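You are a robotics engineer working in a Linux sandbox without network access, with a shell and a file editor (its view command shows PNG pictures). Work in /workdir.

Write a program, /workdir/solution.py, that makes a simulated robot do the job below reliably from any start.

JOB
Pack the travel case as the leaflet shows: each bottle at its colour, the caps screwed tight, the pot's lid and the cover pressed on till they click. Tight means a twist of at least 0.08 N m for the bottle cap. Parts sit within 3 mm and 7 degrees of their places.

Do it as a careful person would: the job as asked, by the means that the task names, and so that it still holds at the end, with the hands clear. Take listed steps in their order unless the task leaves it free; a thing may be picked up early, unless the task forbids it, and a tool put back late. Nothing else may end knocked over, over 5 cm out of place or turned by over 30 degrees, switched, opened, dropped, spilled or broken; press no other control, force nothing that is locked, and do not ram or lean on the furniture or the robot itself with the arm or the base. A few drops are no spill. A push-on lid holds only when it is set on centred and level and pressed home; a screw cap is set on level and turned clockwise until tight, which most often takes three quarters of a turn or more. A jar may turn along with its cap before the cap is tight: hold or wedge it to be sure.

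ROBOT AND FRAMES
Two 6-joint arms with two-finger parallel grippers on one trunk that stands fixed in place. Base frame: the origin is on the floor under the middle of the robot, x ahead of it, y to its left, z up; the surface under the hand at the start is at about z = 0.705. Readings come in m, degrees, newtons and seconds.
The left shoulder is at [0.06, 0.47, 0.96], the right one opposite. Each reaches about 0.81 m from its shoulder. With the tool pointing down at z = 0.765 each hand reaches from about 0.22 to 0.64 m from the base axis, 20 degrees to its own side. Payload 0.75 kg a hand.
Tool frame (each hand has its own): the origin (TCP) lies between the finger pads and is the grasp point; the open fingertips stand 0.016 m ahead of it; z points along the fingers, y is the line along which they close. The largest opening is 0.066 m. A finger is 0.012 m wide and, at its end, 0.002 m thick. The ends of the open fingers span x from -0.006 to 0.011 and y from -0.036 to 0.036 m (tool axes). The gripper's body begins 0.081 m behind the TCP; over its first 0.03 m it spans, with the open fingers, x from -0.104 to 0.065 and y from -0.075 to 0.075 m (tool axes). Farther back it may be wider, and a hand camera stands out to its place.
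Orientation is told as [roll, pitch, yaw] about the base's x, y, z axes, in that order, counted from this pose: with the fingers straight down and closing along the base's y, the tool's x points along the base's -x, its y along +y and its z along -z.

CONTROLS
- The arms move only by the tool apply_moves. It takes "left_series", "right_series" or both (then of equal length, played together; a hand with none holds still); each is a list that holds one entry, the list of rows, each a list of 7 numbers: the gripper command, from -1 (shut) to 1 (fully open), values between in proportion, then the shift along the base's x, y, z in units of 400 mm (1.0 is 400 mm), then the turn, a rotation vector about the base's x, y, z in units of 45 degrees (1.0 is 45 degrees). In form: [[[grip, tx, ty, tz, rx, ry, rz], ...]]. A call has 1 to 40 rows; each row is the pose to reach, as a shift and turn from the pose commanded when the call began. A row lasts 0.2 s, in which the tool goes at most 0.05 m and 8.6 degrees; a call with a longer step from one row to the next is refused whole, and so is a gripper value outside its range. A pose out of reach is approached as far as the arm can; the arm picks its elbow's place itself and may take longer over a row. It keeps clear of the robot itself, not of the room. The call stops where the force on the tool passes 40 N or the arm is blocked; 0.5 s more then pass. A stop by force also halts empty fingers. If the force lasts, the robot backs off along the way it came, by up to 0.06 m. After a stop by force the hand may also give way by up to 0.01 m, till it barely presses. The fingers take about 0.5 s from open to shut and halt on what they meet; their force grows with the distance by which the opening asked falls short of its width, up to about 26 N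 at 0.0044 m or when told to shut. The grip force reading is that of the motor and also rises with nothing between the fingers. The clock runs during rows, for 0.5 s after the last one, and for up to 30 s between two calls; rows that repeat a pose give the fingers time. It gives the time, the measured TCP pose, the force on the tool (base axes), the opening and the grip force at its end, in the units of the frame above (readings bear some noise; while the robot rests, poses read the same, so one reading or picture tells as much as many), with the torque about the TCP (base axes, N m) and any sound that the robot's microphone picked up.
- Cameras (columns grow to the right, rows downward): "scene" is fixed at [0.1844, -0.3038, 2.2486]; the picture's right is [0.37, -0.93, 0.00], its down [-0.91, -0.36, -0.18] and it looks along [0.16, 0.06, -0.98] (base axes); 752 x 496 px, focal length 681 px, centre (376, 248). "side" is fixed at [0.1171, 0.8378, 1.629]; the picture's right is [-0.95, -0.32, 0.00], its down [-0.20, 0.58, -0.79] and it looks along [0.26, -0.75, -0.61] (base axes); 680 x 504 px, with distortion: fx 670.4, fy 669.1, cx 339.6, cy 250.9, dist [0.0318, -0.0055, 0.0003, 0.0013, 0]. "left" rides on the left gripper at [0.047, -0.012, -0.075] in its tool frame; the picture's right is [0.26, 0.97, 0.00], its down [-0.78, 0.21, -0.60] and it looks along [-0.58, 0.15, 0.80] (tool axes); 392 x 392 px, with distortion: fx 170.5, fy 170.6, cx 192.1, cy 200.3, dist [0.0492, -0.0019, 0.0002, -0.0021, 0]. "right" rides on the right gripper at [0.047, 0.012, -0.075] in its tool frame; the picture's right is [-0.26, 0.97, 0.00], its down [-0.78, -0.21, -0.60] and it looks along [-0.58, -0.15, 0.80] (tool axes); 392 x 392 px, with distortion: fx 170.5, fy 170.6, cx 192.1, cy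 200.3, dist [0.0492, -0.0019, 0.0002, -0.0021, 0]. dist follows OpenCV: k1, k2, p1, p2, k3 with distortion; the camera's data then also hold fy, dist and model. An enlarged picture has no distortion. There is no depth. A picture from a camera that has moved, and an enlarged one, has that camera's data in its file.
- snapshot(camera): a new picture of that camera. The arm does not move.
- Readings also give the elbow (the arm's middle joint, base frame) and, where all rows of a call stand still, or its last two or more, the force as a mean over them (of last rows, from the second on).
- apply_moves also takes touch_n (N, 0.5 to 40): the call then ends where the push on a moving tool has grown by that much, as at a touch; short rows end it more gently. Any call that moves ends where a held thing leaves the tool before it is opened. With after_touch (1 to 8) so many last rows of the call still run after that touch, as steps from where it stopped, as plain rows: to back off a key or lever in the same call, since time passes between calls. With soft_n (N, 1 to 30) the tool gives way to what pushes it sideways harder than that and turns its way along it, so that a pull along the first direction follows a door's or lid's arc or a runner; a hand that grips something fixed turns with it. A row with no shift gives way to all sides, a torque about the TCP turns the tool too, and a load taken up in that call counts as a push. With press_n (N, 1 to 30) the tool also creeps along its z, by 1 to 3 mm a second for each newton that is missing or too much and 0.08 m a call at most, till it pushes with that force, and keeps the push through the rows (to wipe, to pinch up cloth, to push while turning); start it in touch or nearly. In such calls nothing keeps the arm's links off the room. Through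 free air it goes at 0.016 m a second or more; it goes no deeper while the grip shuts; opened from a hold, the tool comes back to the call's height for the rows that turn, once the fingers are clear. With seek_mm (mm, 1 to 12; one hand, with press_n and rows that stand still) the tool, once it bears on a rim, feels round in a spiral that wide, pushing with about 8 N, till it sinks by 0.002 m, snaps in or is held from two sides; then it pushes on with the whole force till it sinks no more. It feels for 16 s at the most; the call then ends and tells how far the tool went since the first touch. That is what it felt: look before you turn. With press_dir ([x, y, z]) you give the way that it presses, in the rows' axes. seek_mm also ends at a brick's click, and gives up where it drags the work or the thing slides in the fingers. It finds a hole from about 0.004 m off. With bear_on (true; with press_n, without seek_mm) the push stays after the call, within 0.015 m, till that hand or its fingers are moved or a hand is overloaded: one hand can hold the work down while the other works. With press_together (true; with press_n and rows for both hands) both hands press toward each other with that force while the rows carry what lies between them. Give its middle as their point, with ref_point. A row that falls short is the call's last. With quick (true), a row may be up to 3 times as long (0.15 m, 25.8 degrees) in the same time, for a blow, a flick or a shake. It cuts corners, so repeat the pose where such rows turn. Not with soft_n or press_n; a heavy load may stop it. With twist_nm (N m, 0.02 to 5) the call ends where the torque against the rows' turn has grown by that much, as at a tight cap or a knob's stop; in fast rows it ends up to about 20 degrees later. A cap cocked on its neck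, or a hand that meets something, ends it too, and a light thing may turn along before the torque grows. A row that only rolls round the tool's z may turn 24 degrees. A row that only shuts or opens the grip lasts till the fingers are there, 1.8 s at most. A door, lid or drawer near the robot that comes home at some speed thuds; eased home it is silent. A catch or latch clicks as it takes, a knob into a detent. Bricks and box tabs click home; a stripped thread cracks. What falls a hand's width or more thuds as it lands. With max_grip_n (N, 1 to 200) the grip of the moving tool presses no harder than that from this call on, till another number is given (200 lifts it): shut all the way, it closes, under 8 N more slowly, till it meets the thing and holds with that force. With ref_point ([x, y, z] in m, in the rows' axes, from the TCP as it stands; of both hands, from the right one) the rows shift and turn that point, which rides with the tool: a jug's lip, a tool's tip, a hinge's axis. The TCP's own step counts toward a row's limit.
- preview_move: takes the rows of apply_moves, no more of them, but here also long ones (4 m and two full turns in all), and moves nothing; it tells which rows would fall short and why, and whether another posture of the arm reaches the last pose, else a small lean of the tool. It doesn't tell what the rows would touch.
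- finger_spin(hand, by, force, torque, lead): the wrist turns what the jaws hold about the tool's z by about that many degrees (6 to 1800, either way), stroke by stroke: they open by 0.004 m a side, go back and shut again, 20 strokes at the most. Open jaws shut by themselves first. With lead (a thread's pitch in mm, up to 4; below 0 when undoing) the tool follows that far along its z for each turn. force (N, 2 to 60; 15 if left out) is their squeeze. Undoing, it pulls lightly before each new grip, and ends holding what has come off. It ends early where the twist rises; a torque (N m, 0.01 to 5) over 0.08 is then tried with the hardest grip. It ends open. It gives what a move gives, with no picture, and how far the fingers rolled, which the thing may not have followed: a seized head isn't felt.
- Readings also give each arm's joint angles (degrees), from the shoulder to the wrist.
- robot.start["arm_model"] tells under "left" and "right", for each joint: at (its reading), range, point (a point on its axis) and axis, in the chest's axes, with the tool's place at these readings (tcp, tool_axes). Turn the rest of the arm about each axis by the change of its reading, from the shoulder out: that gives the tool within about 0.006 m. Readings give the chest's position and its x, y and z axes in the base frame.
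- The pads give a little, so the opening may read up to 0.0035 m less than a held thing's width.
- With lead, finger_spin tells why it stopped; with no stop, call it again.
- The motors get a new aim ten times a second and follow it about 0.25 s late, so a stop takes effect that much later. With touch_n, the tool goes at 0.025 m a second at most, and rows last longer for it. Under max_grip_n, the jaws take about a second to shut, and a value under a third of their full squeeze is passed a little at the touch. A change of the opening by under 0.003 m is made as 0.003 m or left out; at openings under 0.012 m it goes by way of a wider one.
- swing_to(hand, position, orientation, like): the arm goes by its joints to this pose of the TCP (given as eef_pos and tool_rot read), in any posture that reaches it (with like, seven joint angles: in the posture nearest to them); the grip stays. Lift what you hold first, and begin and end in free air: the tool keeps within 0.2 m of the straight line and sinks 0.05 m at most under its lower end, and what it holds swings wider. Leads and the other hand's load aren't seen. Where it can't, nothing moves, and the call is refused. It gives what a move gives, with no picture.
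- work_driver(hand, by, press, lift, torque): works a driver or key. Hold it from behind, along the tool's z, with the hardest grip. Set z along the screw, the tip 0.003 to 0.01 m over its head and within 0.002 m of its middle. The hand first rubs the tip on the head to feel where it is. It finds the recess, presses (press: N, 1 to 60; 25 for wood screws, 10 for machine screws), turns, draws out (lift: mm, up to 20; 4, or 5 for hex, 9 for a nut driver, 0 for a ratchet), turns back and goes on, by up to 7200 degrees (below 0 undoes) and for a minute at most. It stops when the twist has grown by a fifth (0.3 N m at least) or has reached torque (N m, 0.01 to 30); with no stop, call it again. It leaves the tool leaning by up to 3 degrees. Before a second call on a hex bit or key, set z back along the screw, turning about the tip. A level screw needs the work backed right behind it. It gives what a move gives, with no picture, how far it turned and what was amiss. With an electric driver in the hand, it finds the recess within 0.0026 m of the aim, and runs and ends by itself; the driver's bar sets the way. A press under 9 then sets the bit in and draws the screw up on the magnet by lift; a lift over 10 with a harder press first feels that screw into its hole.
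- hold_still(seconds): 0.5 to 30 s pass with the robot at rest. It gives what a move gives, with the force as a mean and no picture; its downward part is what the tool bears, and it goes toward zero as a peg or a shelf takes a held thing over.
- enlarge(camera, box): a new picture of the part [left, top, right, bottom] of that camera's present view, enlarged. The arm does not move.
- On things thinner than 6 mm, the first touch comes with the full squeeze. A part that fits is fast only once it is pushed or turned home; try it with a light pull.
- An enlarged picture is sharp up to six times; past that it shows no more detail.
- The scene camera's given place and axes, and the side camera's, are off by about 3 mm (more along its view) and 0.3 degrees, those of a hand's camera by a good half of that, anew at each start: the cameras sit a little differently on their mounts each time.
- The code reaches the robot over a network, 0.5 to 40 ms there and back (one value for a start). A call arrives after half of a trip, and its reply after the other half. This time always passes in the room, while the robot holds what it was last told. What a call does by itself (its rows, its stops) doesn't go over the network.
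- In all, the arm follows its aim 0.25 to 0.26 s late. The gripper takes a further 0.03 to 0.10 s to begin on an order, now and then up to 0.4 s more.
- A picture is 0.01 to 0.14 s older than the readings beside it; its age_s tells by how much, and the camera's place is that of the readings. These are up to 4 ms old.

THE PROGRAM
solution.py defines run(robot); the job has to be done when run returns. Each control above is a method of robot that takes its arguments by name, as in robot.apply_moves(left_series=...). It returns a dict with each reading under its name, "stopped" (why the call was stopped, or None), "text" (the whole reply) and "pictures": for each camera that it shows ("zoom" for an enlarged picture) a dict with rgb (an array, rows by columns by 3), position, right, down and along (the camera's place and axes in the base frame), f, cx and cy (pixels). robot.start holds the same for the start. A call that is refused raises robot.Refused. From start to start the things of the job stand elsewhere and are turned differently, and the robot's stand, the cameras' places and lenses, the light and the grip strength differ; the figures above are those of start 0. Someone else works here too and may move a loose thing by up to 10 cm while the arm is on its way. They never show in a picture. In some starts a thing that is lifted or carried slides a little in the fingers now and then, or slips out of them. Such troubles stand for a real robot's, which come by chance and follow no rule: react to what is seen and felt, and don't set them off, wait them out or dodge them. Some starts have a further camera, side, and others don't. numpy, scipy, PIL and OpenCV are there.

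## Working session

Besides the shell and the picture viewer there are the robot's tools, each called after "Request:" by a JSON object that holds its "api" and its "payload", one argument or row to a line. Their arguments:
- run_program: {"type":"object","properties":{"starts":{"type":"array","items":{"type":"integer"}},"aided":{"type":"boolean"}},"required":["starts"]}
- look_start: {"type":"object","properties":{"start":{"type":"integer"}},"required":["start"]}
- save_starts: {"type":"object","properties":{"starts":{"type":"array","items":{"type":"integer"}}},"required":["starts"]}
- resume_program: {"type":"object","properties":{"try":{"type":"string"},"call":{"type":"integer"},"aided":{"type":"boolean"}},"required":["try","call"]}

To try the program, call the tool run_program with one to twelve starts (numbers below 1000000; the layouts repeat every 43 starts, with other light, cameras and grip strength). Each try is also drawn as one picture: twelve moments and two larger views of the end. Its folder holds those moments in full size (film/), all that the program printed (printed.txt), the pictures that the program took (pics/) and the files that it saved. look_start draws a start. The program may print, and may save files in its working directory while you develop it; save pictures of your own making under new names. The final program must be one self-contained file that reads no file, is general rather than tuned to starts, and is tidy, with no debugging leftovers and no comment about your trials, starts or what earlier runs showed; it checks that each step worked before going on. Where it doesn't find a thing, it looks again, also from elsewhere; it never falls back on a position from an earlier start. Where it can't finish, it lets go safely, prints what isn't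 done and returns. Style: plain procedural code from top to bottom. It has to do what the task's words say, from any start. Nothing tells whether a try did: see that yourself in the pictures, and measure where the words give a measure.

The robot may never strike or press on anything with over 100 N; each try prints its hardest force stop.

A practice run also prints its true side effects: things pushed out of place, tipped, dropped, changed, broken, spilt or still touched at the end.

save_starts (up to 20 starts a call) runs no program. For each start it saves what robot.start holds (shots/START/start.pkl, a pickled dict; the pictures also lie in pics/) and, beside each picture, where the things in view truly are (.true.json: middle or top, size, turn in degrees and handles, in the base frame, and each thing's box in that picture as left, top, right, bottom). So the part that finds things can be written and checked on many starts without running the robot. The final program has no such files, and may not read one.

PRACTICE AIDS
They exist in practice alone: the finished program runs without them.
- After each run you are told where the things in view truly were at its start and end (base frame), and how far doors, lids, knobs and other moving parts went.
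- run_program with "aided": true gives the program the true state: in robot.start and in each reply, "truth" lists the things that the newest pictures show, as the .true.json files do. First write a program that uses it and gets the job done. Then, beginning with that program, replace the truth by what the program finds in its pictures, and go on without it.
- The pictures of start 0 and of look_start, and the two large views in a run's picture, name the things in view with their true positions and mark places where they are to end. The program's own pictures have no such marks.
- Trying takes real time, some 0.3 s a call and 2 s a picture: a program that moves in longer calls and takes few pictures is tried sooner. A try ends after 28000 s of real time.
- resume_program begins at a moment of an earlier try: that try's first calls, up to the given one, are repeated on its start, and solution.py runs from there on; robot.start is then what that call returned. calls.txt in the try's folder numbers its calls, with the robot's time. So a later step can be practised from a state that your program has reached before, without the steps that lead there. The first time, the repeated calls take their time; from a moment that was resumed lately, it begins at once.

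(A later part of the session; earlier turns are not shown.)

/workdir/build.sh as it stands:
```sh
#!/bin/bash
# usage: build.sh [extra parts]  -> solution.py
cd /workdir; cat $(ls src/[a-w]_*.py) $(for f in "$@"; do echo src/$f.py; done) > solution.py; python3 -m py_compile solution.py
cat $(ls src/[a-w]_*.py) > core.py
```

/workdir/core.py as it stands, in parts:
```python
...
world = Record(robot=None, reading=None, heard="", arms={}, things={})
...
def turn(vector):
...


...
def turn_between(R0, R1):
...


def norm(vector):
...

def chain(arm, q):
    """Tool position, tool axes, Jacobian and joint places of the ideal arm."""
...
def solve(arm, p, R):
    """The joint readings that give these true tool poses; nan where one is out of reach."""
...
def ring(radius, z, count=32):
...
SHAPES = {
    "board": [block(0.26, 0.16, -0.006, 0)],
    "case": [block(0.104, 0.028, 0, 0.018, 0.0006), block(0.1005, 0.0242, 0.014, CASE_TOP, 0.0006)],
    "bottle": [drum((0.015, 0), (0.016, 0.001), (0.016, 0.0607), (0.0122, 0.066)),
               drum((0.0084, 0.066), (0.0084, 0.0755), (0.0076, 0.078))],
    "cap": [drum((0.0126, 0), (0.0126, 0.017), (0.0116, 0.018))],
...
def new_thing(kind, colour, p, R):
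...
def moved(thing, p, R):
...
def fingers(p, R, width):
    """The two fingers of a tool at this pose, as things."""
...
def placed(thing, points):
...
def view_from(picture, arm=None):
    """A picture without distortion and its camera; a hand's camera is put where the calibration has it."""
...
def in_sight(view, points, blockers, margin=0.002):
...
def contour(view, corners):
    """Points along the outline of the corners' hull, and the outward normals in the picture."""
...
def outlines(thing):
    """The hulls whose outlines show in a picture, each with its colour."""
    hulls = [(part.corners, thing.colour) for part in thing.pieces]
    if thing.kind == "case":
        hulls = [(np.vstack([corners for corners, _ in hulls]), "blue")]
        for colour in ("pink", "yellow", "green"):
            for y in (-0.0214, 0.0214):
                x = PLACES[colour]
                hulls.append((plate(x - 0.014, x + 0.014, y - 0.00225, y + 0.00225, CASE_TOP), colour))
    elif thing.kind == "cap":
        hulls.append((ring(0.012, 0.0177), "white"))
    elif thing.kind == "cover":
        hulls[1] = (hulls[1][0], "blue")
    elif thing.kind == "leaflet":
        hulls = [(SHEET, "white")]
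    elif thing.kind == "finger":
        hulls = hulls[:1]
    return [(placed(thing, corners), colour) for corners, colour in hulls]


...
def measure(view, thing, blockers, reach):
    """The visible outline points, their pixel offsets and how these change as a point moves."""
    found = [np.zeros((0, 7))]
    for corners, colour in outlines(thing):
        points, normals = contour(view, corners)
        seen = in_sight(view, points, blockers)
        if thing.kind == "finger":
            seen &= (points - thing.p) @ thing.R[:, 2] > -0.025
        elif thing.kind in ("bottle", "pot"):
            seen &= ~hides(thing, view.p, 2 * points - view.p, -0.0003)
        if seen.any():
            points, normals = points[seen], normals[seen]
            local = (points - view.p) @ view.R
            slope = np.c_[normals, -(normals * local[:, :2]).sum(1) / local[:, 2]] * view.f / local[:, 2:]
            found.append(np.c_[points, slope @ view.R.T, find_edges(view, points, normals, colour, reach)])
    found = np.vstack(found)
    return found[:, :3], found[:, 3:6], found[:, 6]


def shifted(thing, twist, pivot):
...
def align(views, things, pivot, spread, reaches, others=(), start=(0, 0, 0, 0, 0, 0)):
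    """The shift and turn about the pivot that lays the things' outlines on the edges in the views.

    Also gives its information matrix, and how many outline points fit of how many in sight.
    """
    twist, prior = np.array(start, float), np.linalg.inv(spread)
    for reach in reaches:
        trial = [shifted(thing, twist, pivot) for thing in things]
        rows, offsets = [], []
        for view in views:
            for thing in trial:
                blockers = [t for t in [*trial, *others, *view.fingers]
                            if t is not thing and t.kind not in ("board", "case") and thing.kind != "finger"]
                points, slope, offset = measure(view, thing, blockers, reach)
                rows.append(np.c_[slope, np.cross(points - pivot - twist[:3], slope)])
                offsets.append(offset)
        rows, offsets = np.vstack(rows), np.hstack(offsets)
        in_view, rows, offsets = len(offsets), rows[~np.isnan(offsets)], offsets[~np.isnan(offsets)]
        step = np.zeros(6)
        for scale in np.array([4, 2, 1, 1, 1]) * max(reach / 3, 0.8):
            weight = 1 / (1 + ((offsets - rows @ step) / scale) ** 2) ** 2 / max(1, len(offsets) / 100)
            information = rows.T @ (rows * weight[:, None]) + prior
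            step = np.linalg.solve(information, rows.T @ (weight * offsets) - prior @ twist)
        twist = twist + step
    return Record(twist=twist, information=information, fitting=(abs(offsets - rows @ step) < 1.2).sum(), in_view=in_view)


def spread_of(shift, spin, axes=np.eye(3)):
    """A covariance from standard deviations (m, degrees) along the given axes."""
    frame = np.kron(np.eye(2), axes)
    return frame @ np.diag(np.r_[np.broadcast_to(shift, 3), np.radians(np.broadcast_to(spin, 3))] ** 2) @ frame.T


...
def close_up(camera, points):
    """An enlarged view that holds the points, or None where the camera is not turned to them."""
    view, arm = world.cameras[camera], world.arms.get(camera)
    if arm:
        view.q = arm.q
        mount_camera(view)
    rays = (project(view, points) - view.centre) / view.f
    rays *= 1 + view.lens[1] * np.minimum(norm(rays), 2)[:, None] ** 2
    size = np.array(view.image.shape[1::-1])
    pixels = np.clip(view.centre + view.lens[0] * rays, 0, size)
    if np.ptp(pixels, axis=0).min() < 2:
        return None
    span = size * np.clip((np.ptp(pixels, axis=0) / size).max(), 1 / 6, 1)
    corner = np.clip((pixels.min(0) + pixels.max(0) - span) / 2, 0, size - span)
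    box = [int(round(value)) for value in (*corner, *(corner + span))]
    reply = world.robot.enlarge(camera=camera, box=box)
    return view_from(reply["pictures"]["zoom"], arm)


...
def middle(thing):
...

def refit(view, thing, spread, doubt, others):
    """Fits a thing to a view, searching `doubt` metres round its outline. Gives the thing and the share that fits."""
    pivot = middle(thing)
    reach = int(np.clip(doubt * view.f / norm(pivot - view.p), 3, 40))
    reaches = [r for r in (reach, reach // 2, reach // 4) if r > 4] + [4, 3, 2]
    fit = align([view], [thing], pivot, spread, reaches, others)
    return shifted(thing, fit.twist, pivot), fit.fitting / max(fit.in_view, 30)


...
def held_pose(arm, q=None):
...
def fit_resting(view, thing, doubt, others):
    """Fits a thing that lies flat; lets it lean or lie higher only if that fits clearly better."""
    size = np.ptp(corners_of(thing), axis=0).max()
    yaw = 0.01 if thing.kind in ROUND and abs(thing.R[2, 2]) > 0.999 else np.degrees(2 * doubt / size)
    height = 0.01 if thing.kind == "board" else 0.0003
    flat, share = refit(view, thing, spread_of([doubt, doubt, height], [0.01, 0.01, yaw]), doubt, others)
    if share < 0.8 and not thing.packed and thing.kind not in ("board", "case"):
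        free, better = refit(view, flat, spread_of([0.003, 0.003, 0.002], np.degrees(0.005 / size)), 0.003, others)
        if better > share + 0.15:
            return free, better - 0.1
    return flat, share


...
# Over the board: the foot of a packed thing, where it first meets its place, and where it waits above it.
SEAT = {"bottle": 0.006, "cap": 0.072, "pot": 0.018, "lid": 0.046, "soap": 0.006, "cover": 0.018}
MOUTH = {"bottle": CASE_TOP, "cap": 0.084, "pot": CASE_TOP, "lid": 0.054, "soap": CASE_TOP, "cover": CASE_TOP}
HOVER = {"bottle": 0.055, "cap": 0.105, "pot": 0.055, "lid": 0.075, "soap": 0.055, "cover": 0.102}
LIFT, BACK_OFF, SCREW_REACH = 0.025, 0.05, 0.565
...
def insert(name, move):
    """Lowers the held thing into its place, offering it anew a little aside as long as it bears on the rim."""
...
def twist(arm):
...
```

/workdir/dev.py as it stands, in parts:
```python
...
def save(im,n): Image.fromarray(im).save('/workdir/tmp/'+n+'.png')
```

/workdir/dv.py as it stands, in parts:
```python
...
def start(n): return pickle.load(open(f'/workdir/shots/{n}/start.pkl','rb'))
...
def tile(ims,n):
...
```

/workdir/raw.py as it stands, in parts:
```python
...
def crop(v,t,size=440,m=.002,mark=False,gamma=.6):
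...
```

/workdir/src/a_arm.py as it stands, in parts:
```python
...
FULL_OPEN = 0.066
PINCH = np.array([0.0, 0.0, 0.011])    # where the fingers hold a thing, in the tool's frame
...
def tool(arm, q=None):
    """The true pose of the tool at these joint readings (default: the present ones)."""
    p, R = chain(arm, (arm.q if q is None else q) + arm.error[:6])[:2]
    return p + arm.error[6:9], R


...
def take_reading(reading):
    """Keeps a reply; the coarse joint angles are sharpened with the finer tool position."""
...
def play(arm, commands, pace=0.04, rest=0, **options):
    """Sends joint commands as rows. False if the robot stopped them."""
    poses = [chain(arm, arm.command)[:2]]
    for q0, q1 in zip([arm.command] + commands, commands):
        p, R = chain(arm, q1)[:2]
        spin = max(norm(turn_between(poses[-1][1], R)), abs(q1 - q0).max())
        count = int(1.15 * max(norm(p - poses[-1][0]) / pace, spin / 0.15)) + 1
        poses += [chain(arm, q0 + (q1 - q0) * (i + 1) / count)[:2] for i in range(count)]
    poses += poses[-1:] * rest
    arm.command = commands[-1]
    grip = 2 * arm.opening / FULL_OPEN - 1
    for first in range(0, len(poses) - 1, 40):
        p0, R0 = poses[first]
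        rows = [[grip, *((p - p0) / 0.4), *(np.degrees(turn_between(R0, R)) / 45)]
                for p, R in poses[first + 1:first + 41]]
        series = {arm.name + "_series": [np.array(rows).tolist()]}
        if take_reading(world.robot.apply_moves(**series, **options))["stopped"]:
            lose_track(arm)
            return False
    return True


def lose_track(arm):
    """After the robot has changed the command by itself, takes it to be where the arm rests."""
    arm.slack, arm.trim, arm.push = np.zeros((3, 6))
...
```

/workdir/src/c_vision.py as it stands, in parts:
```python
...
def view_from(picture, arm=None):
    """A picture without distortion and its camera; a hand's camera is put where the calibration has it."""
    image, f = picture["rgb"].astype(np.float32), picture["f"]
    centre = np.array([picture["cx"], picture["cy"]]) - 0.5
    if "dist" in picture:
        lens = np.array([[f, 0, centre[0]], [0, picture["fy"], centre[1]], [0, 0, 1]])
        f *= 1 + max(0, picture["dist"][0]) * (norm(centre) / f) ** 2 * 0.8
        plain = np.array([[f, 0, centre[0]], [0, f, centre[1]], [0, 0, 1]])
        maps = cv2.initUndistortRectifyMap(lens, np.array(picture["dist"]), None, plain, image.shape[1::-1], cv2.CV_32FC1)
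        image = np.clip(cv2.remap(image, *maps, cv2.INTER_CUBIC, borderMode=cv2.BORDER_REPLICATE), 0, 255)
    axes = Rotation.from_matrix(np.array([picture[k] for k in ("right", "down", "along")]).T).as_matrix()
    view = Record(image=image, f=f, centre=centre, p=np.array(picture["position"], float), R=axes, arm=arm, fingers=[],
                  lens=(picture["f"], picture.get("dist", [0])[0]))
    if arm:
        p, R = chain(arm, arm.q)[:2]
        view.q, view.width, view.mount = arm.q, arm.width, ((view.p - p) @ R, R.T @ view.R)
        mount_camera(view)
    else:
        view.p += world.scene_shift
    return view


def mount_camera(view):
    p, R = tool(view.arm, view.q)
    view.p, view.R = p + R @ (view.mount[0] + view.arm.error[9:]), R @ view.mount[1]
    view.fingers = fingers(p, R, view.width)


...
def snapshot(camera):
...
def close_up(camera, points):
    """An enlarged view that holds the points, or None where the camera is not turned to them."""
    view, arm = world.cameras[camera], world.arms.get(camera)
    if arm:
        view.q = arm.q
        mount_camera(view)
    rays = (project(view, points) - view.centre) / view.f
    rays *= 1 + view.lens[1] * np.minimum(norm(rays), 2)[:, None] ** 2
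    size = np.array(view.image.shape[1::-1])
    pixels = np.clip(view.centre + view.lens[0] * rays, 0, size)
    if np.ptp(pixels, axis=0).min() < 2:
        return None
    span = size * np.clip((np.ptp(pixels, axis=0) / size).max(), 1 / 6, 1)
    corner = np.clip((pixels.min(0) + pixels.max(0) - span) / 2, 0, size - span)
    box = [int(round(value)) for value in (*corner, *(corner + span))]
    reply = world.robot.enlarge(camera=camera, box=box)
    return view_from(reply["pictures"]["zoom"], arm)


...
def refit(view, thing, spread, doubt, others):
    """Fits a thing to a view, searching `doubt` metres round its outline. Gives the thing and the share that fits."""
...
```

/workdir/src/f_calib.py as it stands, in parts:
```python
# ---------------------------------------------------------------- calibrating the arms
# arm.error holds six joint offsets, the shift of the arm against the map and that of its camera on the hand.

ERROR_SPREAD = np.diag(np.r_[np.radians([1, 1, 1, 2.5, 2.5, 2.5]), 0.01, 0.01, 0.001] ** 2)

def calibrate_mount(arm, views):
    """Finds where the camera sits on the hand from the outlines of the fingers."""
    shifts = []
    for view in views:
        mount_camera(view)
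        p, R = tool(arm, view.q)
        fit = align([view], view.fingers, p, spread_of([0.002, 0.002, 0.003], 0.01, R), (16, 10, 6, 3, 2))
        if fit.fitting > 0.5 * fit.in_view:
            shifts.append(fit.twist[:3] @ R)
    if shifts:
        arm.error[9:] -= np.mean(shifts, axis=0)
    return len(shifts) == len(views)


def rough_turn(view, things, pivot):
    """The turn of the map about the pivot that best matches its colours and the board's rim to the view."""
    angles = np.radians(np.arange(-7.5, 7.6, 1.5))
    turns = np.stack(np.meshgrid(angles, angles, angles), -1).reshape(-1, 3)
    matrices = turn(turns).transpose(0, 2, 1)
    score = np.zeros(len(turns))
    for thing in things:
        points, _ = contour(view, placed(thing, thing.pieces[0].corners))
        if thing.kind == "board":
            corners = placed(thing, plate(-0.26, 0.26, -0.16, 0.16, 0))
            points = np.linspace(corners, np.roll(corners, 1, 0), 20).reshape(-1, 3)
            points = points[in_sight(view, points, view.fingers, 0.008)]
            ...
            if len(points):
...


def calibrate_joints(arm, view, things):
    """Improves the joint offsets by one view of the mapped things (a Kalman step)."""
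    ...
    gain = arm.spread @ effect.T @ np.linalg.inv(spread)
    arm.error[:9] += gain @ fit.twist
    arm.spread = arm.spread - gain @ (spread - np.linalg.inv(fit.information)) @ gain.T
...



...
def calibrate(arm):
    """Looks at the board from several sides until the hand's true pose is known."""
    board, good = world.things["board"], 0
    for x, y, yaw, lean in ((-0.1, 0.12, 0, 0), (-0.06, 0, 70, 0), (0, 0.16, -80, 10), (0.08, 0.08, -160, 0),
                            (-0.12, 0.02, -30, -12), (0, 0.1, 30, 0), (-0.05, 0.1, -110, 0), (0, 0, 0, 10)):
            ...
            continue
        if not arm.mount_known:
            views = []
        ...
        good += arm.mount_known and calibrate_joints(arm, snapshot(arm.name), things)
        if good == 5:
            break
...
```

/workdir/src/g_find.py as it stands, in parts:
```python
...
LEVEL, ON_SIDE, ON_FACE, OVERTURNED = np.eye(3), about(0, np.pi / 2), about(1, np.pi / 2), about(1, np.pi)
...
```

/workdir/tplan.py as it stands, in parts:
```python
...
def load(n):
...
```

```bash
cd /workdir && export OMP_NUM_THREADS=1 && cat > tmp/t1.py <<'E'
import sys; sys.path.insert(0,'/workdir')
from raw import *
def intool(v,m,M): return Record(**{**vars(v),'p':m,'R':M,'fingers':[]})
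for s in (5,1,27):
  run=f'runs/023_start{s}'; V=[pickle.load(open(f,'rb'))[0] for f in sorted(glob.glob(f'{run}/v*.pkl'))]
  W=pickle.load(open(sorted(glob.glob(run+'/state_*.pkl'))[0],'rb'))
  for h in('left','right'):
    vs=[v for v in V if v.arm.name==h]; A=[];b=[];c=[]; M0=vs[0].mount[1]
    for v in vs:
        R=chain(v.arm,v.q)[1]; A.append(np.c_[np.eye(3),R.T]); b.append(v.mount[0]); c.append(turn_between(M0,v.mount[1]))
    A=np.vstack(A); x=np.linalg.lstsq(A,np.hstack(b),rcond=None)[0]; y=np.linalg.lstsq(A,np.hstack(c),rcond=None)[0]
    M=turn(y[:3])@M0
    print(s,h,len(vs),'m',x[:3]*1e3,'d',x[3:]*1e3,'res %.2f'%((A@x-np.hstack(b)).std()*1e3),'| rot',np.degrees(y[3:]),'res %.3f of %.3f'%(np.degrees((A@y-np.hstack(c)).std()),np.degrees(np.std(c,0).mean())),M.T.round(3).ravel())
    views=[]; world.scene_shift=np.zeros(3)
    for f in sorted(glob.glob(f'{run}/pics/*_{h}.png'))[1:6]:
        d=json.load(open(f[:-4]+'.json')); d['rgb']=cv2.imread(f)[...,::-1]; views.append(intool(view_from(d),x[:3],M))
    sp=spread_of([0.002,0.002,0.003],0.01); fit=align(views,fingers(np.zeros(3),np.eye(3),.066),np.zeros(3),sp,(8,5,3,2))
    L=[]
    for v in vs:
        if v.width<.039: continue
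        v.image=v.image.astype(np.float32); u=intool(v,x[:3],M); G=fingers(np.zeros(3),np.eye(3),v.width)
        if not in_sight(u,np.array([g.p+[0,0,.016] for g in G]),[]).all(): continue
        g=align([u],G,np.zeros(3),sp,(14,10,6,3,2))
        if g.fitting>.75*g.in_view: L.append(x[:3]*1e3-g.twist[:3]*1e3)
    print('    by fingers',(x[:3]-fit.twist[:3])*1e3,'later',len(L),np.median(L,0),np.std(L,0))
E
python3 tmp/t1.py
```

```text
5 left 37 m [ 47.16 -12.49 -75.68] d [-0.72  0.18 -0.8 ] res 0.13 | rot [-0.02 -0.01 -0.01] res 0.034 of 0.035 [ 0.26  0.97  0.   -0.78  0.21 -0.6  -0.58  0.15  0.8 ]
    by fingers [ 46.04 -11.44 -76.29] later 13 [ 46.11 -11.41 -76.9 ] [0.09 0.03 0.4 ]
5 right 38 m [ 47.14  12.58 -75.42] d [ 0.61 -0.2  -0.78] res 0.19 | rot [-0.02 -0.02  0.  ] res 0.031 of 0.035 [-0.26  0.97 -0.   -0.78 -0.21 -0.6  -0.58 -0.15  0.8 ]
    by fingers [ 47.09  11.61 -76.38] later 7 [ 47.12  11.59 -76.93] [0.08 0.04 0.2 ]
1 left 15 m [ 47.35 -12.5  -75.19] d [ 0.8  -0.11 -0.44] res 0.16 | rot [-0.04 -0.02  0.09] res 0.026 of 0.050 [ 0.26  0.97  0.   -0.78  0.21 -0.6  -0.58  0.15  0.8 ]
    by fingers [ 45.47 -13.02 -77.19] later 3 [ 45.39 -13.05 -77.7 ] [0.08 0.03 0.25]
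1 right 23 m [ 47.08  12.58 -75.29] d [-0.73  0.   -0.76] res 0.15 | rot [-0.03 -0.01  0.04] res 0.032 of 0.034 [-0.26  0.97 -0.   -0.78 -0.21 -0.6  -0.58 -0.15  0.8 ]
    by fingers [ 46.73  12.47 -75.81] later 8 [ 46.61  12.44 -75.8 ] [0.08 0.02 0.22]
27 left 56 m [ 47.17 -12.52 -75.4 ] d [ 0.45 -0.84 -0.58] res 0.19 | rot [-0.06 -0.02 -0.02] res 0.039 of 0.055 [ 0.26  0.97 -0.   -0.78  0.21 -0.6  -0.58  0.15  0.8 ]
    by fingers [ 46.53 -12.85 -74.26] later 7 [ 46.65 -13.   -74.6 ] [0.13 0.05 0.16]
27 right 23 m [ 47.11  12.43 -75.28] d [-0.52  0.75 -0.81] res 0.16 | rot [-0.06 -0.02 -0.05] res 0.033 of 0.052 [-0.26  0.97 -0.   -0.78 -0.21 -0.6  -0.58 -0.15  0.8 ]
    by fingers [ 46.28  10.89 -76.02] later 7 [ 46.29  10.91 -75.73] [0.16 0.13 0.32]
```

```bash
cd /workdir && export OMP_NUM_THREADS=1 && cp -r src bak/src_ctx5 && python3 - <<'E'
import re
def sub(f,a,b,n=1):
    s=open(f).read(); assert a in s,(f,a); open(f,'w').write(s.replace(a,b) if n==0 else s.replace(a,b,n))
sub('src/a_arm.py','arm.error[6:9]','arm.error[6:]',0)
sub('src/c_vision.py','''        p, R = chain(arm, arm.q)[:2]
        view.q, view.width, view.mount = arm.q, arm.width, ((view.p - p) @ R, R.T @ view.R)
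        mount_camera(view)
    else:
        view.p += world.scene_shift
    return view


def mount_camera(view):
    p, R = tool(view.arm, view.q)
    view.p, view.R = p + R @ (view.mount[0] + view.arm.error[9:]), R @ view.mount[1]
    view.fingers = fingers(p, R, view.width)
''','''        mount_camera(view, arm)
    else:
        view.p += world.scene_shift
    return view


def mount_camera(view, arm):
    p, R = tool(arm)
    view.p, view.R, view.fingers = p + R @ arm.mount[0], R @ arm.mount[1], fingers(p, R, arm.width)
''')
sub('src/c_vision.py','''axes, arm=arm, fingers=[],''','''axes, fingers=[],''')
sub('src/c_vision.py','''        view.q = arm.q
        mount_camera(view)
''','''        mount_camera(view, arm)
''')
sub('src/f_calib.py','''# arm.error holds six joint offsets, the shift of the arm against the map and that of its camera on the hand.''','''# arm.error holds six joint offsets and the shift of the arm against the map.''')
s=open('src/f_calib.py').read()
a=s.index('def calibrate_mount'); b=s.index('def rough_turn')
s=s[:a]+'''def calibrate_mount(arm, views):
    """Finds where the camera sits on the hand from the outlines of the fingers."""
    views = [moved(view, *arm.mount) for view in views]
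    fit = align(views, fingers(np.zeros(3), np.eye(3), arm.width), np.zeros(3), spread_of(0.002, 0.01), (8, 5, 3, 2))
    if fit.fitting > 0.5 * fit.in_view:
        arm.mount = arm.mount[0] - fit.twist[:3], arm.mount[1]


'''+s[b:]
s=s.replace('''    mount_camera(view)
    p, _, J, _ = chain(arm, view.q + arm.error[:6])
    p, effect = p + arm.error[6:9]''','''    mount_camera(view, arm)
    p, _, J, _ = chain(arm, arm.q + arm.error[:6])
    p, effect = p + arm.error[6:]''').replace('arm.error[:9] +=','arm.error +=').replace('return True\n\n\n\n','return True\n\n\n')
a=s.index('        if not arm.mount_known'); b=s.index('        if good == 5')
s=s[:a]+'''        views.append(snapshot(arm.name))
        calibrate_mount(arm, views)
        good += calibrate_joints(arm, views[-1], things)
'''+s[b:]
s=s.replace('''    board, good = world.things["board"], 0
''','''    board, views, good = world.things["board"], [], 0
    things = [thing for thing in world.things.values() if thing.kind not in ("cover", "leaflet", "deck")]
''')
open('src/f_calib.py','w').write(s)
open('src/w_main.py','w').write('''

# ---------------------------------------------------------------- the job

def wake(robot):
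    world.robot, world.things = robot, {"deck": new_thing("deck", None, [0, 0, 0.835], LEVEL)}
    world.arms = {name: Record(name=name, side=side, shoulder=np.array([0.06, 0.47 * side, 0.96]),
                               signs=np.array([-side, 1, 1, -side, 1, -side]), error=np.zeros(9),
                               spread=ERROR_SPREAD, opening=FULL_OPEN, held=None)
                  for name, side in (("left", 1), ("right", -1))}
    take_reading(robot.start)
    world.scene_shift = np.zeros(3)
    world.cameras = {name: view_from(picture) for name, picture in robot.start["pictures"].items()}
    for arm in world.arms.values():
        (p, R), view = tool(arm), world.cameras[arm.name]
        arm.mount = (view.p - p) @ R, R.T @ view.R
        lose_track(arm)
''')
E
grep -n "view.arm\|\.arm\b" src/c_vision.py src/f_calib.py src/g_find.py; ./build.sh x_dev x_exp9
cat > conv.py <<'E'
"""converts run 023's saved views to the constant mount"""
from raw import *
M={(5,'left'):[46.08,-11.42,-76.5],(5,'right'):[47.1,11.6,-76.6],(1,'left'):[45.45,-13.03,-77.3],(1,'right'):[46.7,12.46,-75.8],(27,'left'):[46.6,-12.9,-74.4],(27,'right'):[46.28,10.9,-75.9]}
def views(s,pat='*'):
    run=f'runs/023_start{s}'; W=pickle.load(open(sorted(glob.glob(run+'/state_*.pkl'))[0],'rb'))
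    for f in sorted(glob.glob(f'{run}/v*{pat}.pkl')):
        v,T,o=pickle.load(open(f,'rb')); v.image=v.image.astype(np.float32); a=v.arm; a.error=a.error[:9]; a.q=v.q; a.width=v.width
        a.mount=np.array(M[s,a.name])*1e-3,W['cameras'][a.name].mount[1]; mount_camera(v,a); v.name=f.split('/')[-1][1:-4]
        for t in [*T,*o]: t.pieces=SHAPES[t.kind]
        yield v,T[0],o
E
cat > tmp/t1.py <<'E'
import sys; sys.path.insert(0,'/workdir')
from conv import *
for s in (5,1,27):
  o=[]
  for v,t,_ in views(s,'held'):
    a=v.arm; thing,(p,R)=held_pose(a),tool(a)
    seen,share=refit(v,thing,spread_of([0.004,0.001,0.004],[1,6,1],R),.004,[])
    c=p+R@PINCH; d=(seen.p+seen.R@((c-thing.p)@thing.R)-c)@R
    o.append('%s%s %-6s %s %s %.2f'%(v.name[:3],a.name[0],thing.kind,' '.join('%4.1f'%x for x in d*1e3),' '.join('%4.1f'%x for x in np.degrees(turn_between(thing.R,seen.R)@R)),share))
  print(s)
  for i in range(0,len(o),3): print(' | '.join(o[i:i+3]))
E
python3 tmp/t1.py
```

```text
5
002l case    0.8  0.0  0.1 -0.4 -0.0 -0.1 0.87 | 003l case    0.8  0.0  0.1 -0.4  0.0 -0.1 0.88 | 004l case    1.0  0.0  0.1 -0.4  0.2 -0.2 0.91
006l bottle  0.0 -0.0 -0.9 -0.5 -0.1 -0.1 0.84 | 007l bottle  0.1 -0.1 -0.9 -0.6 -0.1 -0.1 0.85 | 008l bottle  0.0 -0.0 -0.9 -0.5  0.0 -0.2 0.84
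012l bottle  0.6 -0.0 -0.6 -0.5  0.2  0.0 0.95 | 013l bottle  0.6 -0.0 -0.6 -0.5  0.3  0.0 0.93 | 014l bottle  0.6  0.0 -0.4 -0.4  0.4  0.0 0.77
018l bottle -0.1  0.0 -0.4 -0.2  1.2  0.1 0.85 | 019l bottle -0.4  0.0 -0.0 -0.2  1.7  0.1 0.88 | 020l bottle -0.5  0.3  0.2 -0.0  2.3 -0.1 0.63
024l cap     0.7 -0.1 -2.3 -0.4 -3.1 -0.2 0.91 | 025l cap     0.7 -0.1 -2.4 -0.4 -3.1 -0.1 0.91 | 026l cap    -0.4 -0.1 -1.0 -0.2  0.9 -0.0 0.86
031l cap     0.8 -0.2 -1.4 -0.6 -3.0  0.1 0.94 | 032l cap     0.8 -0.2 -1.4 -0.6 -2.8 -0.0 0.93 | 033l cap    -0.2 -0.0 -0.4 -0.3  1.1  0.0 0.88
035r cap    -1.0 -0.0 -3.1  1.6 -1.3  0.0 0.82 | 036r cap    -1.4 -0.1 -2.7  1.1 -0.3 -0.1 0.75 | 037r cap    -1.0 -0.0 -3.4  1.3 -3.8  0.0 0.91
042l cap     1.0 -0.1 -2.6 -0.3 -3.0  0.1 0.92 | 043l cap     1.1 -0.1 -2.6 -0.2 -3.0  0.1 0.92 | 044l cap     0.1 -0.0 -1.8  0.1  0.9  0.1 0.87
046r cap    -1.1 -0.0 -0.4 -0.0 -0.6 -0.1 0.82 | 047r cap    -1.6  0.2  0.0  1.5  2.0 -0.0 0.84 | 048r cap    -1.9 -0.0  0.3  0.1  3.2 -0.0 0.97
053r pot     0.5  0.3 -0.2  0.7 -1.5 -0.2 0.97 | 054r pot     0.5  0.3 -0.3  0.7 -1.6 -0.1 0.97 | 055r pot     0.4  0.3 -0.2  0.6 -1.3 -0.1 0.96
059r lid     0.6 -0.0 -1.0 -1.2 -0.2  0.3 0.88 | 060r lid     0.6 -0.1 -0.7 -0.6 -1.5  0.2 0.93 | 061r lid     0.3 -0.0 -1.0 -0.8  1.9 -0.0 0.80
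066r soap    0.1 -0.1 -0.3 -0.3 -0.2  0.4 0.97 | 067r soap    0.3 -0.0 -0.4 -0.1 -0.3 -0.0 0.98 | 068r soap    0.2 -0.1 -0.2 -0.2 -0.3  0.3 0.99
072r cover   0.3 -0.1  1.0  0.5 -0.4  0.4 1.00 | 073r cover   0.3 -0.0  1.0  0.6 -0.5  0.4 1.00 | 074r cover   0.1 -0.1  1.6  0.5  0.8  0.5 0.97
1
002r case    1.2  0.0 -1.5  0.4  0.4 -0.2 0.83 | 003r case    1.2  0.0 -1.5  0.5  0.2 -0.2 0.85 | 004r case    1.0 -0.1 -1.1  0.7 -0.0 -0.3 0.85
006l bottle -0.2  0.2 -4.1  0.7  0.3  0.7 0.86 | 007l bottle -0.5  0.3 -3.5  0.8  0.1  0.7 0.96 | 008l bottle -0.1  0.2 -4.1  0.8  0.4  0.6 0.98
012r bottle  1.8 -0.2  0.7 -1.0 -0.3 -1.0 0.86 | 013r bottle  2.1  0.0  0.1 -1.0  0.0 -0.9 0.82 | 014r bottle  2.1 -0.2  0.6 -0.6  0.4 -0.8 0.72
018l bottle -0.8  0.7  0.0 -0.1  6.9 -0.2 0.72 | 019l bottle -0.2  0.7 -0.7  0.0  5.0 -0.2 0.77 | 020l bottle -0.4  0.3 -1.0 -0.2  4.8  0.1 0.72
022r bottle -0.1 -0.0 -1.0  0.4  0.2 -0.1 0.85 | 023r bottle -0.1 -0.0 -1.0  0.4  0.2 -0.1 0.84 | 024r bottle -0.0 -0.0 -1.1  0.4  0.1 -0.1 0.77
028l cap     0.2 -0.0 -3.3 -0.5 -3.3  0.0 0.93 | 029l cap     0.2 -0.1 -3.3 -0.5 -3.2 -0.1 0.89 | 030l cap     0.3  0.0 -3.3 -0.1 -3.5 -0.1 0.90
032r cap     0.7  0.1 -3.8  0.6 -3.3  0.0 0.92 | 033r cap     0.7  0.1 -3.8  0.7 -3.3 -0.1 0.94 | 034r cap    -0.1  0.0 -3.1  0.4  0.1 -0.1 0.92
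27
002l case    3.8 -0.1 -1.1  0.1 -0.4  0.2 0.58 | 003l case    1.7 -0.1 -1.8  0.0 -0.1  0.1 0.62 | 004l case    2.3 -0.0 -0.8 -0.7  0.1 -0.2 0.61
006l bottle  0.0  0.1 -2.0  3.5 -0.5  1.1 0.90 | 007l bottle -0.1  0.1 -1.8  3.5 -0.3  1.1 0.90 | 008l bottle  0.0  0.1 -2.0  3.3 -0.3  1.0 0.85
012l bottle  0.0  0.2 -2.1  4.3 -0.5  1.2 0.89 | 013l bottle -0.0  0.2 -2.1  4.2 -0.6  1.2 0.89 | 014l bottle -0.1  0.2 -1.9  4.0 -0.5  1.2 0.73
018l bottle -0.5  0.2 -3.4  0.6  0.5  0.5 0.73 | 019l bottle -0.5  0.2 -3.3  0.6  0.5  0.6 0.76 | 020l bottle -0.4 -0.4 -4.5  1.1 -0.2  1.3 0.80
022l bottle  0.8  0.3 -2.9  0.4 -1.7  0.3 0.48 | 026l cap    -0.4 -0.1  1.0  0.9  1.9  0.0 0.92 | 027l cap    -0.4 -0.1  1.1  0.8  2.0  0.1 0.94
028l cap    -0.1 -0.2  1.0 -0.3 -0.7  0.2 0.87 | 031l cap    -1.1 -0.2  0.4 -0.0 -2.7 -0.1 0.86 | 036l cap     0.5 -0.1  0.3 -0.8 -5.5  0.0 0.76
037l cap     0.3 -0.1  0.6 -1.4 -5.0 -0.1 0.82 | 038l cap     0.2 -0.1  0.8 -1.2 -4.7 -0.2 0.88 | 041l cap    -0.6 -0.1 -0.2 -0.9 -6.0 -0.2 0.85
046l cap    -1.5 -0.1 -4.5 -2.0 -3.2 -0.1 0.87 | 047l cap    -1.5 -0.1 -4.5 -2.1 -3.2 -0.2 0.86 | 048l cap    -1.6 -0.1 -4.2 -1.9 -3.2 -0.0 0.85
053r pot    -2.3 -0.4  0.1  0.6  0.2  0.0 0.94 | 054r pot    -2.2 -0.4  0.0  0.6  0.2  0.1 0.97 | 055r pot    -2.2 -0.4  0.1  0.5  0.4  0.0 0.95
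059r lid     1.7 -0.4 -1.6  0.1 -2.4 -0.1 0.99 | 060r lid     1.7 -0.5 -1.5  0.4 -2.5  0.1 0.99 | 061r lid     1.6 -0.5 -1.7  0.4 -1.9  0.2 0.98
066r soap    1.0 -0.5 -1.2  0.1  0.1  0.9 1.00 | 067r soap    1.0 -0.5 -1.2  0.1  0.1  0.9 1.00 | 068r soap    1.0 -0.4 -1.1  0.2  0.1  0.8 0.99
072r cover  -0.2 -0.5  0.8 -0.2  0.9  0.4 0.95 | 073r cover  -0.6 -0.5  1.7 -0.2  0.8  0.4 0.91 | 074r cover  -0.2 -0.3  1.9 -0.3  4.5  0.6 0.87
076l cover  -1.0 -0.0  0.0 -0.7  0.2  0.1 1.00 | 077l cover  -1.0 -0.0 -0.1 -0.7  0.2  0.1 1.00 | 078l cover  -1.1 -0.0  0.3 -0.6  0.8  0.3 0.98
```

```bash
cd /workdir && export OMP_NUM_THREADS=1 && cat > tmp/t1.py <<'E'
import sys; sys.path.insert(0,'/workdir')
from conv import *
def shrink(v,t,mm):
    k=min(1,norm(middle(t)-v.p)/v.f/mm*1e3)
    if k<1:
        n=int(392*k); k=n/392; v.image=cv2.resize(v.image,(n,n),interpolation=cv2.INTER_AREA); v.f*=k; v.centre=(v.centre+.5)*k-.5
    return v
old=S.outlines
def sil(t): return old(t)[:1] if t.kind=='cap' else old(t)
ims=[]
for s in (5,1,27):
  for v,t,_ in views(s,'held'):
    if t.kind!='cap': continue
    a=v.arm; thing,(p,R)=held_pose(a),tool(a); o=[]; shrink(v,thing,.2)
    for fn in (old,sil):
        S.outlines=fn
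        seen,share=refit(v,thing,spread_of([0.004,0.001,0.004],[1,6,1],R),.004,[])
        c=p+R@PINCH; d=(seen.p+seen.R@((c-thing.p)@thing.R)-c)@R
        o.append('%s %s %.2f'%(' '.join('%4.1f'%x for x in d*1e3),' '.join('%4.1f'%x for x in np.degrees(turn_between(thing.R,seen.R)@R)),share))
    print(s,v.name[:3],a.name[0],' | '.join(o))
    if v.name[:3] in('024','026','035','048','028','046','036'): ims.append(crop(v,seen,330,mark=False))
save(tile(ims[:8],4),'a')
E
python3 tmp/t1.py
```

```text
5 024 l  0.7 -0.1 -2.3 -0.4 -3.2 -0.1 0.92 | -0.1  0.0 -1.4 -0.1 -0.2 -0.1 1.00
5 025 l  0.7 -0.1 -2.4 -0.4 -3.1 -0.1 0.94 | -0.2  0.0 -1.3 -0.0  0.3  0.1 0.98
5 026 l -0.4 -0.1 -1.0 -0.1  1.0  0.1 0.88 |  0.5 -0.3 -1.9 -0.7 -2.7  0.0 0.94
5 031 l  0.8 -0.2 -1.4 -0.6 -3.0 -0.2 0.92 |  0.4 -0.1 -0.8 -0.3 -1.7 -0.1 1.00
5 032 l  0.8 -0.2 -1.4 -0.6 -2.8 -0.1 0.93 |  0.4 -0.1 -0.8 -0.2 -1.5 -0.0 1.00
5 033 l -0.1 -0.1 -0.5 -0.3  0.9  0.2 0.86 |  0.4 -0.1 -1.0 -0.3 -1.6  0.0 1.00
5 035 r -1.1 -0.0 -3.0  1.5 -0.9 -0.1 0.85 | -1.8 -0.2 -2.4  0.5  2.4  0.0 1.00
5 036 r -1.9 -0.2 -2.3  0.7  2.1 -0.1 0.87 | -1.8 -0.2 -2.3  0.5  1.4 -0.1 1.00
5 037 r -1.0 -0.1 -3.4  0.8 -3.7  0.0 0.92 | -1.5 -0.2 -2.9  0.1 -1.5 -0.0 0.98
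5 042 l  1.0 -0.1 -2.6 -0.3 -3.0 -0.2 0.93 |  0.3 -0.0 -1.6  0.0 -0.2 -0.0 1.00
5 043 l  1.1 -0.1 -2.6 -0.1 -3.0 -0.2 0.92 |  0.4 -0.0 -1.7  0.0 -0.5 -0.0 1.00
5 044 l  0.1 -0.0 -1.8  0.0  1.0 -0.1 0.90 |  0.3 -0.0 -1.8  0.1 -0.5 -0.0 1.00
5 046 r -1.2 -0.0 -0.3  0.2 -0.2 -0.1 0.86 | -1.3 -0.0 -0.1  0.2  0.3  0.0 1.00
5 047 r -1.5  0.2 -0.1  1.2  1.6  0.0 0.89 | -1.3 -0.0 -0.1  0.2  0.5 -0.0 0.98
5 048 r -1.8  0.0  0.2  0.5  3.1  0.0 0.94 | -1.3  0.0 -0.0  0.3  0.2 -0.0 1.00
1 028 l  0.2 -0.0 -3.4 -0.4 -3.2 -0.1 0.92 | -0.3  0.1 -2.7 -0.0 -1.2  0.1 1.00
1 029 l  0.2 -0.0 -3.3 -0.4 -3.3 -0.2 0.88 | -0.4  0.1 -2.6  0.1 -0.7  0.0 1.00
1 030 l  0.3  0.0 -3.3  0.0 -3.5 -0.0 0.91 | -0.4  0.1 -2.5  0.1 -0.8  0.1 1.00
1 032 r  0.7  0.1 -3.7  0.6 -3.2 -0.0 0.91 |  0.5  0.0 -3.4  0.4 -2.7 -0.2 1.00
1 033 r  0.7  0.1 -3.8  0.7 -3.3 -0.0 0.91 |  0.5  0.1 -3.5  0.5 -2.6 -0.2 1.00
1 034 r  0.0 -0.0 -3.2  0.3 -0.5 -0.2 0.88 |  0.4  0.0 -3.4  0.3 -2.5 -0.1 0.99
27 026 l -0.4 -0.1  1.1  0.9  1.8 -0.0 0.90 | -0.2 -0.2  1.0  0.1  0.3  0.0 1.00
27 027 l -0.4 -0.1  1.1  0.8  2.0  0.0 0.96 | -0.1 -0.2  0.9  0.1 -0.2  0.0 0.95
27 028 l -0.1 -0.3  1.0 -0.4 -0.6  0.0 0.92 | -0.3 -0.2  1.2  0.0  0.2  0.0 0.98
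27 031 l -1.1 -0.2  0.4 -0.2 -2.6  0.0 0.89 | -1.5 -0.1  0.9 -0.0 -0.9 -0.1 1.00
27 036 l  0.6 -0.1  0.2 -1.0 -6.0 -0.1 0.79 | -0.8  0.2  1.9 -0.3 -0.5  0.1 1.00
27 037 l  0.3 -0.1  0.6 -1.4 -4.9 -0.0 0.85 | -0.9  0.2  2.0 -0.3 -0.4  0.1 1.00
27 038 l  0.2 -0.1  0.8 -1.2 -4.6 -0.2 0.85 | -0.9  0.2  2.1 -0.3 -0.3  0.2 0.95
27 041 l -0.6 -0.1 -0.2 -0.9 -5.9 -0.2 0.87 | -1.9  0.2  1.3  0.0 -1.2  0.1 1.00
27 046 l -1.5 -0.1 -4.5 -2.0 -3.2 -0.0 0.90 | -2.5  0.2 -3.7 -0.5  1.4  0.0 1.00
27 047 l -1.4 -0.2 -4.5 -2.0 -3.2 -0.1 0.91 | -2.5  0.2 -3.7 -0.5  1.4  0.0 1.00
27 048 l -1.6 -0.1 -4.2 -1.7 -3.2  0.0 0.86 | -2.7  0.3 -3.3 -0.3  2.2  0.0 0.97
```

View /workdir/tmp/a.png

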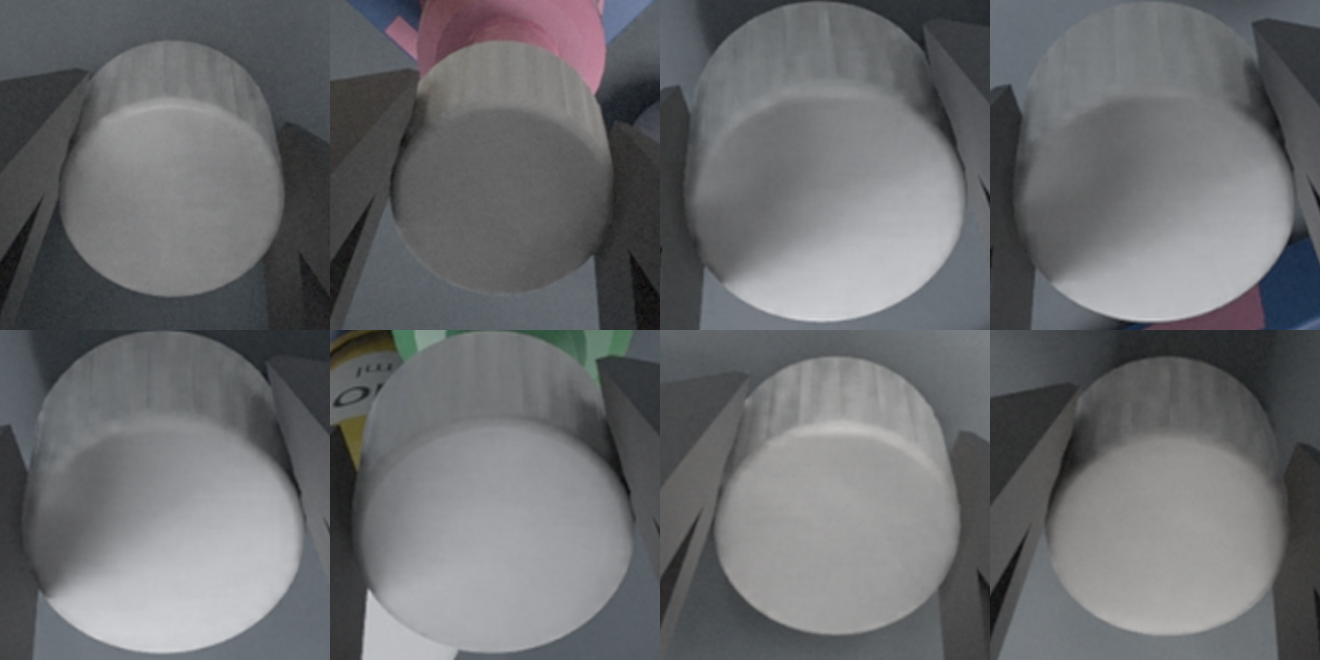

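```bash
cd /workdir && export OMP_NUM_THREADS=1 && cat > ed.py <<'E'
def sub(f,a,b,n=1):
    f='/workdir/src/'+f+'.py'; s=open(f).read(); assert a in s,(f,a); open(f,'w').write(s.replace(a,b) if n==0 else s.replace(a,b,n))
def swap(f,first,nxt,new):
    """replaces from `first` up to `nxt` (None: end of file)"""
    f='/workdir/src/'+f+'.py'; s=open(f).read(); a=s.index(first); b=len(s) if nxt is None else s.index(nxt,a+1); open(f,'w').write(s[:a]+new+s[b:])
E
python3 - <<'E'
from ed import *
sub('c_vision','''    elif thing.kind == "cap":
        hulls.append((ring(0.012, 0.0177), "white"))
''','')
sub('g_find','''    for corners, colour in outlines(thing):
        points, normals = contour(view, corners)
        points, normals = points[::len''','''    top = [(placed(thing, ring(0.012, 0.0177)), "white")] if thing.kind == "cap" else []
    for corners, colour in outlines(thing) + top:
        points, normals = contour(view, corners)
        points, normals = points[::len''')
swap('c_vision','''                blockers = [t for t in [*trial''','def spread_of','''                blockers = [t for t in [*trial, *others, *view.fingers]
                            if t is not thing and t.kind != "board" and thing.kind != "finger"]
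                points, slope, offset = measure(view, thing, blockers, reach)
                rows.append(np.c_[slope, np.cross(points - pivot - twist[:3], slope)])
                offsets.append(offset)
        rows, offsets = np.vstack(rows), np.hstack(offsets)
        in_view, rows, offsets = len(offsets), rows[~np.isnan(offsets)], offsets[~np.isnan(offsets)]
        step, error = np.zeros(6), np.maximum(0.25, 0.0002 * norm(rows[:, :3]))
        for scale in np.array([4, 2, 1, 1, 1]) * max(reach / 3, 0.8):
            weight = 1 / (1 + ((offsets - rows @ step) / scale) ** 2) ** 2 / error ** 2 / max(1, len(offsets) / 10)
            information = rows.T @ (rows * weight[:, None]) + prior
            step = np.linalg.solve(information, rows.T @ (weight * offsets) - prior @ twist)
        twist = twist + step
    fitting = (abs(offsets - rows @ step) < np.maximum(1.2, 2 * error)).sum()
    return Record(twist=twist, information=information, fitting=fitting, in_view=in_view)


''')
sub('c_vision','''    span = size * np.clip((np.ptp(pixels, axis=0) / size).max(), 1 / 6, 1)
''','''    least = max(1 / 6, 0.0002 * view.f / norm(points.mean(0) - view.p))
    span = size * np.clip((np.ptp(pixels, axis=0) / size).max(), least, 1)
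''')
swap('c_vision','def refit',None,'''def refit(view, thing, spread, doubt, others, pivot=None):
    """Fits a thing to a view, searching `doubt` metres round its outline. Gives the thing and the share that fits."""
    pivot = middle(thing) if pivot is None else pivot
    reach = int(np.clip(doubt * view.f / norm(pivot - view.p), 3, 40))
    reaches = [r for r in (reach, reach // 2, reach // 4) if r > 4] + [4, 3, 3]
    fit = align([view], [thing], pivot, spread, reaches, others)
    return shifted(thing, fit.twist, pivot), fit.fitting / max(fit.in_view, 30)
''')
sub('g_find','height = 0.01 if thing.kind == "board" else 0.0003','height = 0.015 if thing.kind == "board" else 0.0008')
sub('h_plan','"soap": 0.006, "cover": 0.018}','"soap": 0.010, "cover": 0.018}')
sub('h_plan','"cap": 0.105, "pot": 0.055, "lid": 0.075,','"cap": 0.129, "pot": 0.055, "lid": 0.105,')
E
./build.sh x_dev; cat ts.sh tsurvey.py; (time ./ts.sh) 2>&1 | cut -c1-260
```

```text
export OMP_NUM_THREADS=1; (python3 tsurvey.py "$@" 43 44 46 49 54 > tmp/o1 2>&1 &  python3 tsurvey.py "$@" 62 63 67 69 71 > tmp/o2 2>&1; wait); cat tmp/o1 tmp/o2
from dv import *
ims=[]
if sys.argv[1]=='-v': S.DEBUG=True; sys.argv.pop(1)
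only=list(KIT)
if not sys.argv[1].isdigit(): only=sys.argv.pop(1).split(',')
for n in map(int,sys.argv[1:]):
    R=Off(n); wake(R); TT=true_things(truth(n%43)); t0=time.time(); out=[]
    map_table(); search_scene(only); T=world.things
    d0=middle(T['board'])-middle([u for u in TT if u.kind=='board'][0])
    for name in only+['leaflet']:
        t=T.get(name)
        if t is None: out.append(name+':NONE'); continue
        C=[u for u in TT if (u.kind,u.colour)==(t.kind,t.colour)]
        if not C: out.append(name+':?'); continue
        u=min(C,key=lambda u:norm(middle(u)-middle(t))); d=middle(t)-middle(u)
        if norm((d-d0)[:2])>.003 or (abs(u.R[2,2]-t.R[2,2])>.02): out.append('%s:%.0fmm/%.0f'%(name,norm((d-d0)[:2])*1000,np.degrees(np.arccos(np.clip(u.R[:,2]@t.R[:,2],-1,1)))))
        if t.kind=='case' and u.R[:,0]@t.R[:,0]<.99: out.append('caseyaw')
    print(n,'%.0fs'%(time.time()-t0),R.n,'dz %.1f'%(world.scene_shift[2]*1e3),out,flush=True)
    cv2.imwrite('tmp/s%d.png'%n,draw(overview(round_board()),list(world.things.values())[1:],2)[...,::-1])
bash: line 198: ./ts.sh: Permission denied

real	0m0.000s
user	0m0.000s
sys	0m0.000s
```

```bash
cd /workdir && export OMP_NUM_THREADS=1 && python3 - <<'E'
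s=open('tsurvey.py').read()
s=s.replace("out,flush=True)","out,' '.join('%.0f'%(100*T[k].share) if k in T else '--' for k in only),flush=True)")
open('tsurvey.py','w').write(s)
E
(time bash ts.sh) 2>&1 | cut -c1-260
```

```text
43 15s 44 dz 1.8 ['leaflet:8mm/0'] 75 75 90 99 85 99 97 100 100 100 100
44 17s 45 dz -7.8 ['yellow cap:3mm/0', 'leaflet:?'] 89 82 89 92 68 92 90 98 100 98 95
46 16s 48 dz -5.2 ['yellow cap:2mm/23', 'leaflet:?'] 78 69 91 93 100 95 89 100 100 98 97
49 21s 48 dz -5.7 ['lid:2mm/90', 'leaflet:17mm/0'] 75 77 86 86 99 83 57 100 100 100 98
54 23s 47 dz -5.2 ['leaflet:?'] 78 57 93 99 87 94 86 100 95 90 90
62 16s 47 dz -6.6 ['yellow cap:2mm/23', 'green cap:2mm/73', 'leaflet:?'] 69 81 89 100 88 92 94 97 98 86 82
63 16s 50 dz 0.3 ['pink bottle:3mm/0', 'yellow bottle:3mm/0', 'green bottle:3mm/180', 'green cap:4mm/0', 'leaflet:13mm/0'] 88 88 90 96 70 85 93 100 100 98 82
67 17s 49 dz -7.3 ['leaflet:?'] 72 79 92 87 88 100 90 98 98 95 91
69 22s 53 dz 0.3 ['cover:6mm/0', 'leaflet:5mm/0'] 72 90 80 80 91 96 77 100 100 100 97
71 24s 55 dz 3.7 ['yellow cap:2mm/23', 'leaflet:?'] 73 70 77 72 81 92 98 99 94 98 92

real	1m45.116s
user	3m18.264s
sys	0m3.356s
```

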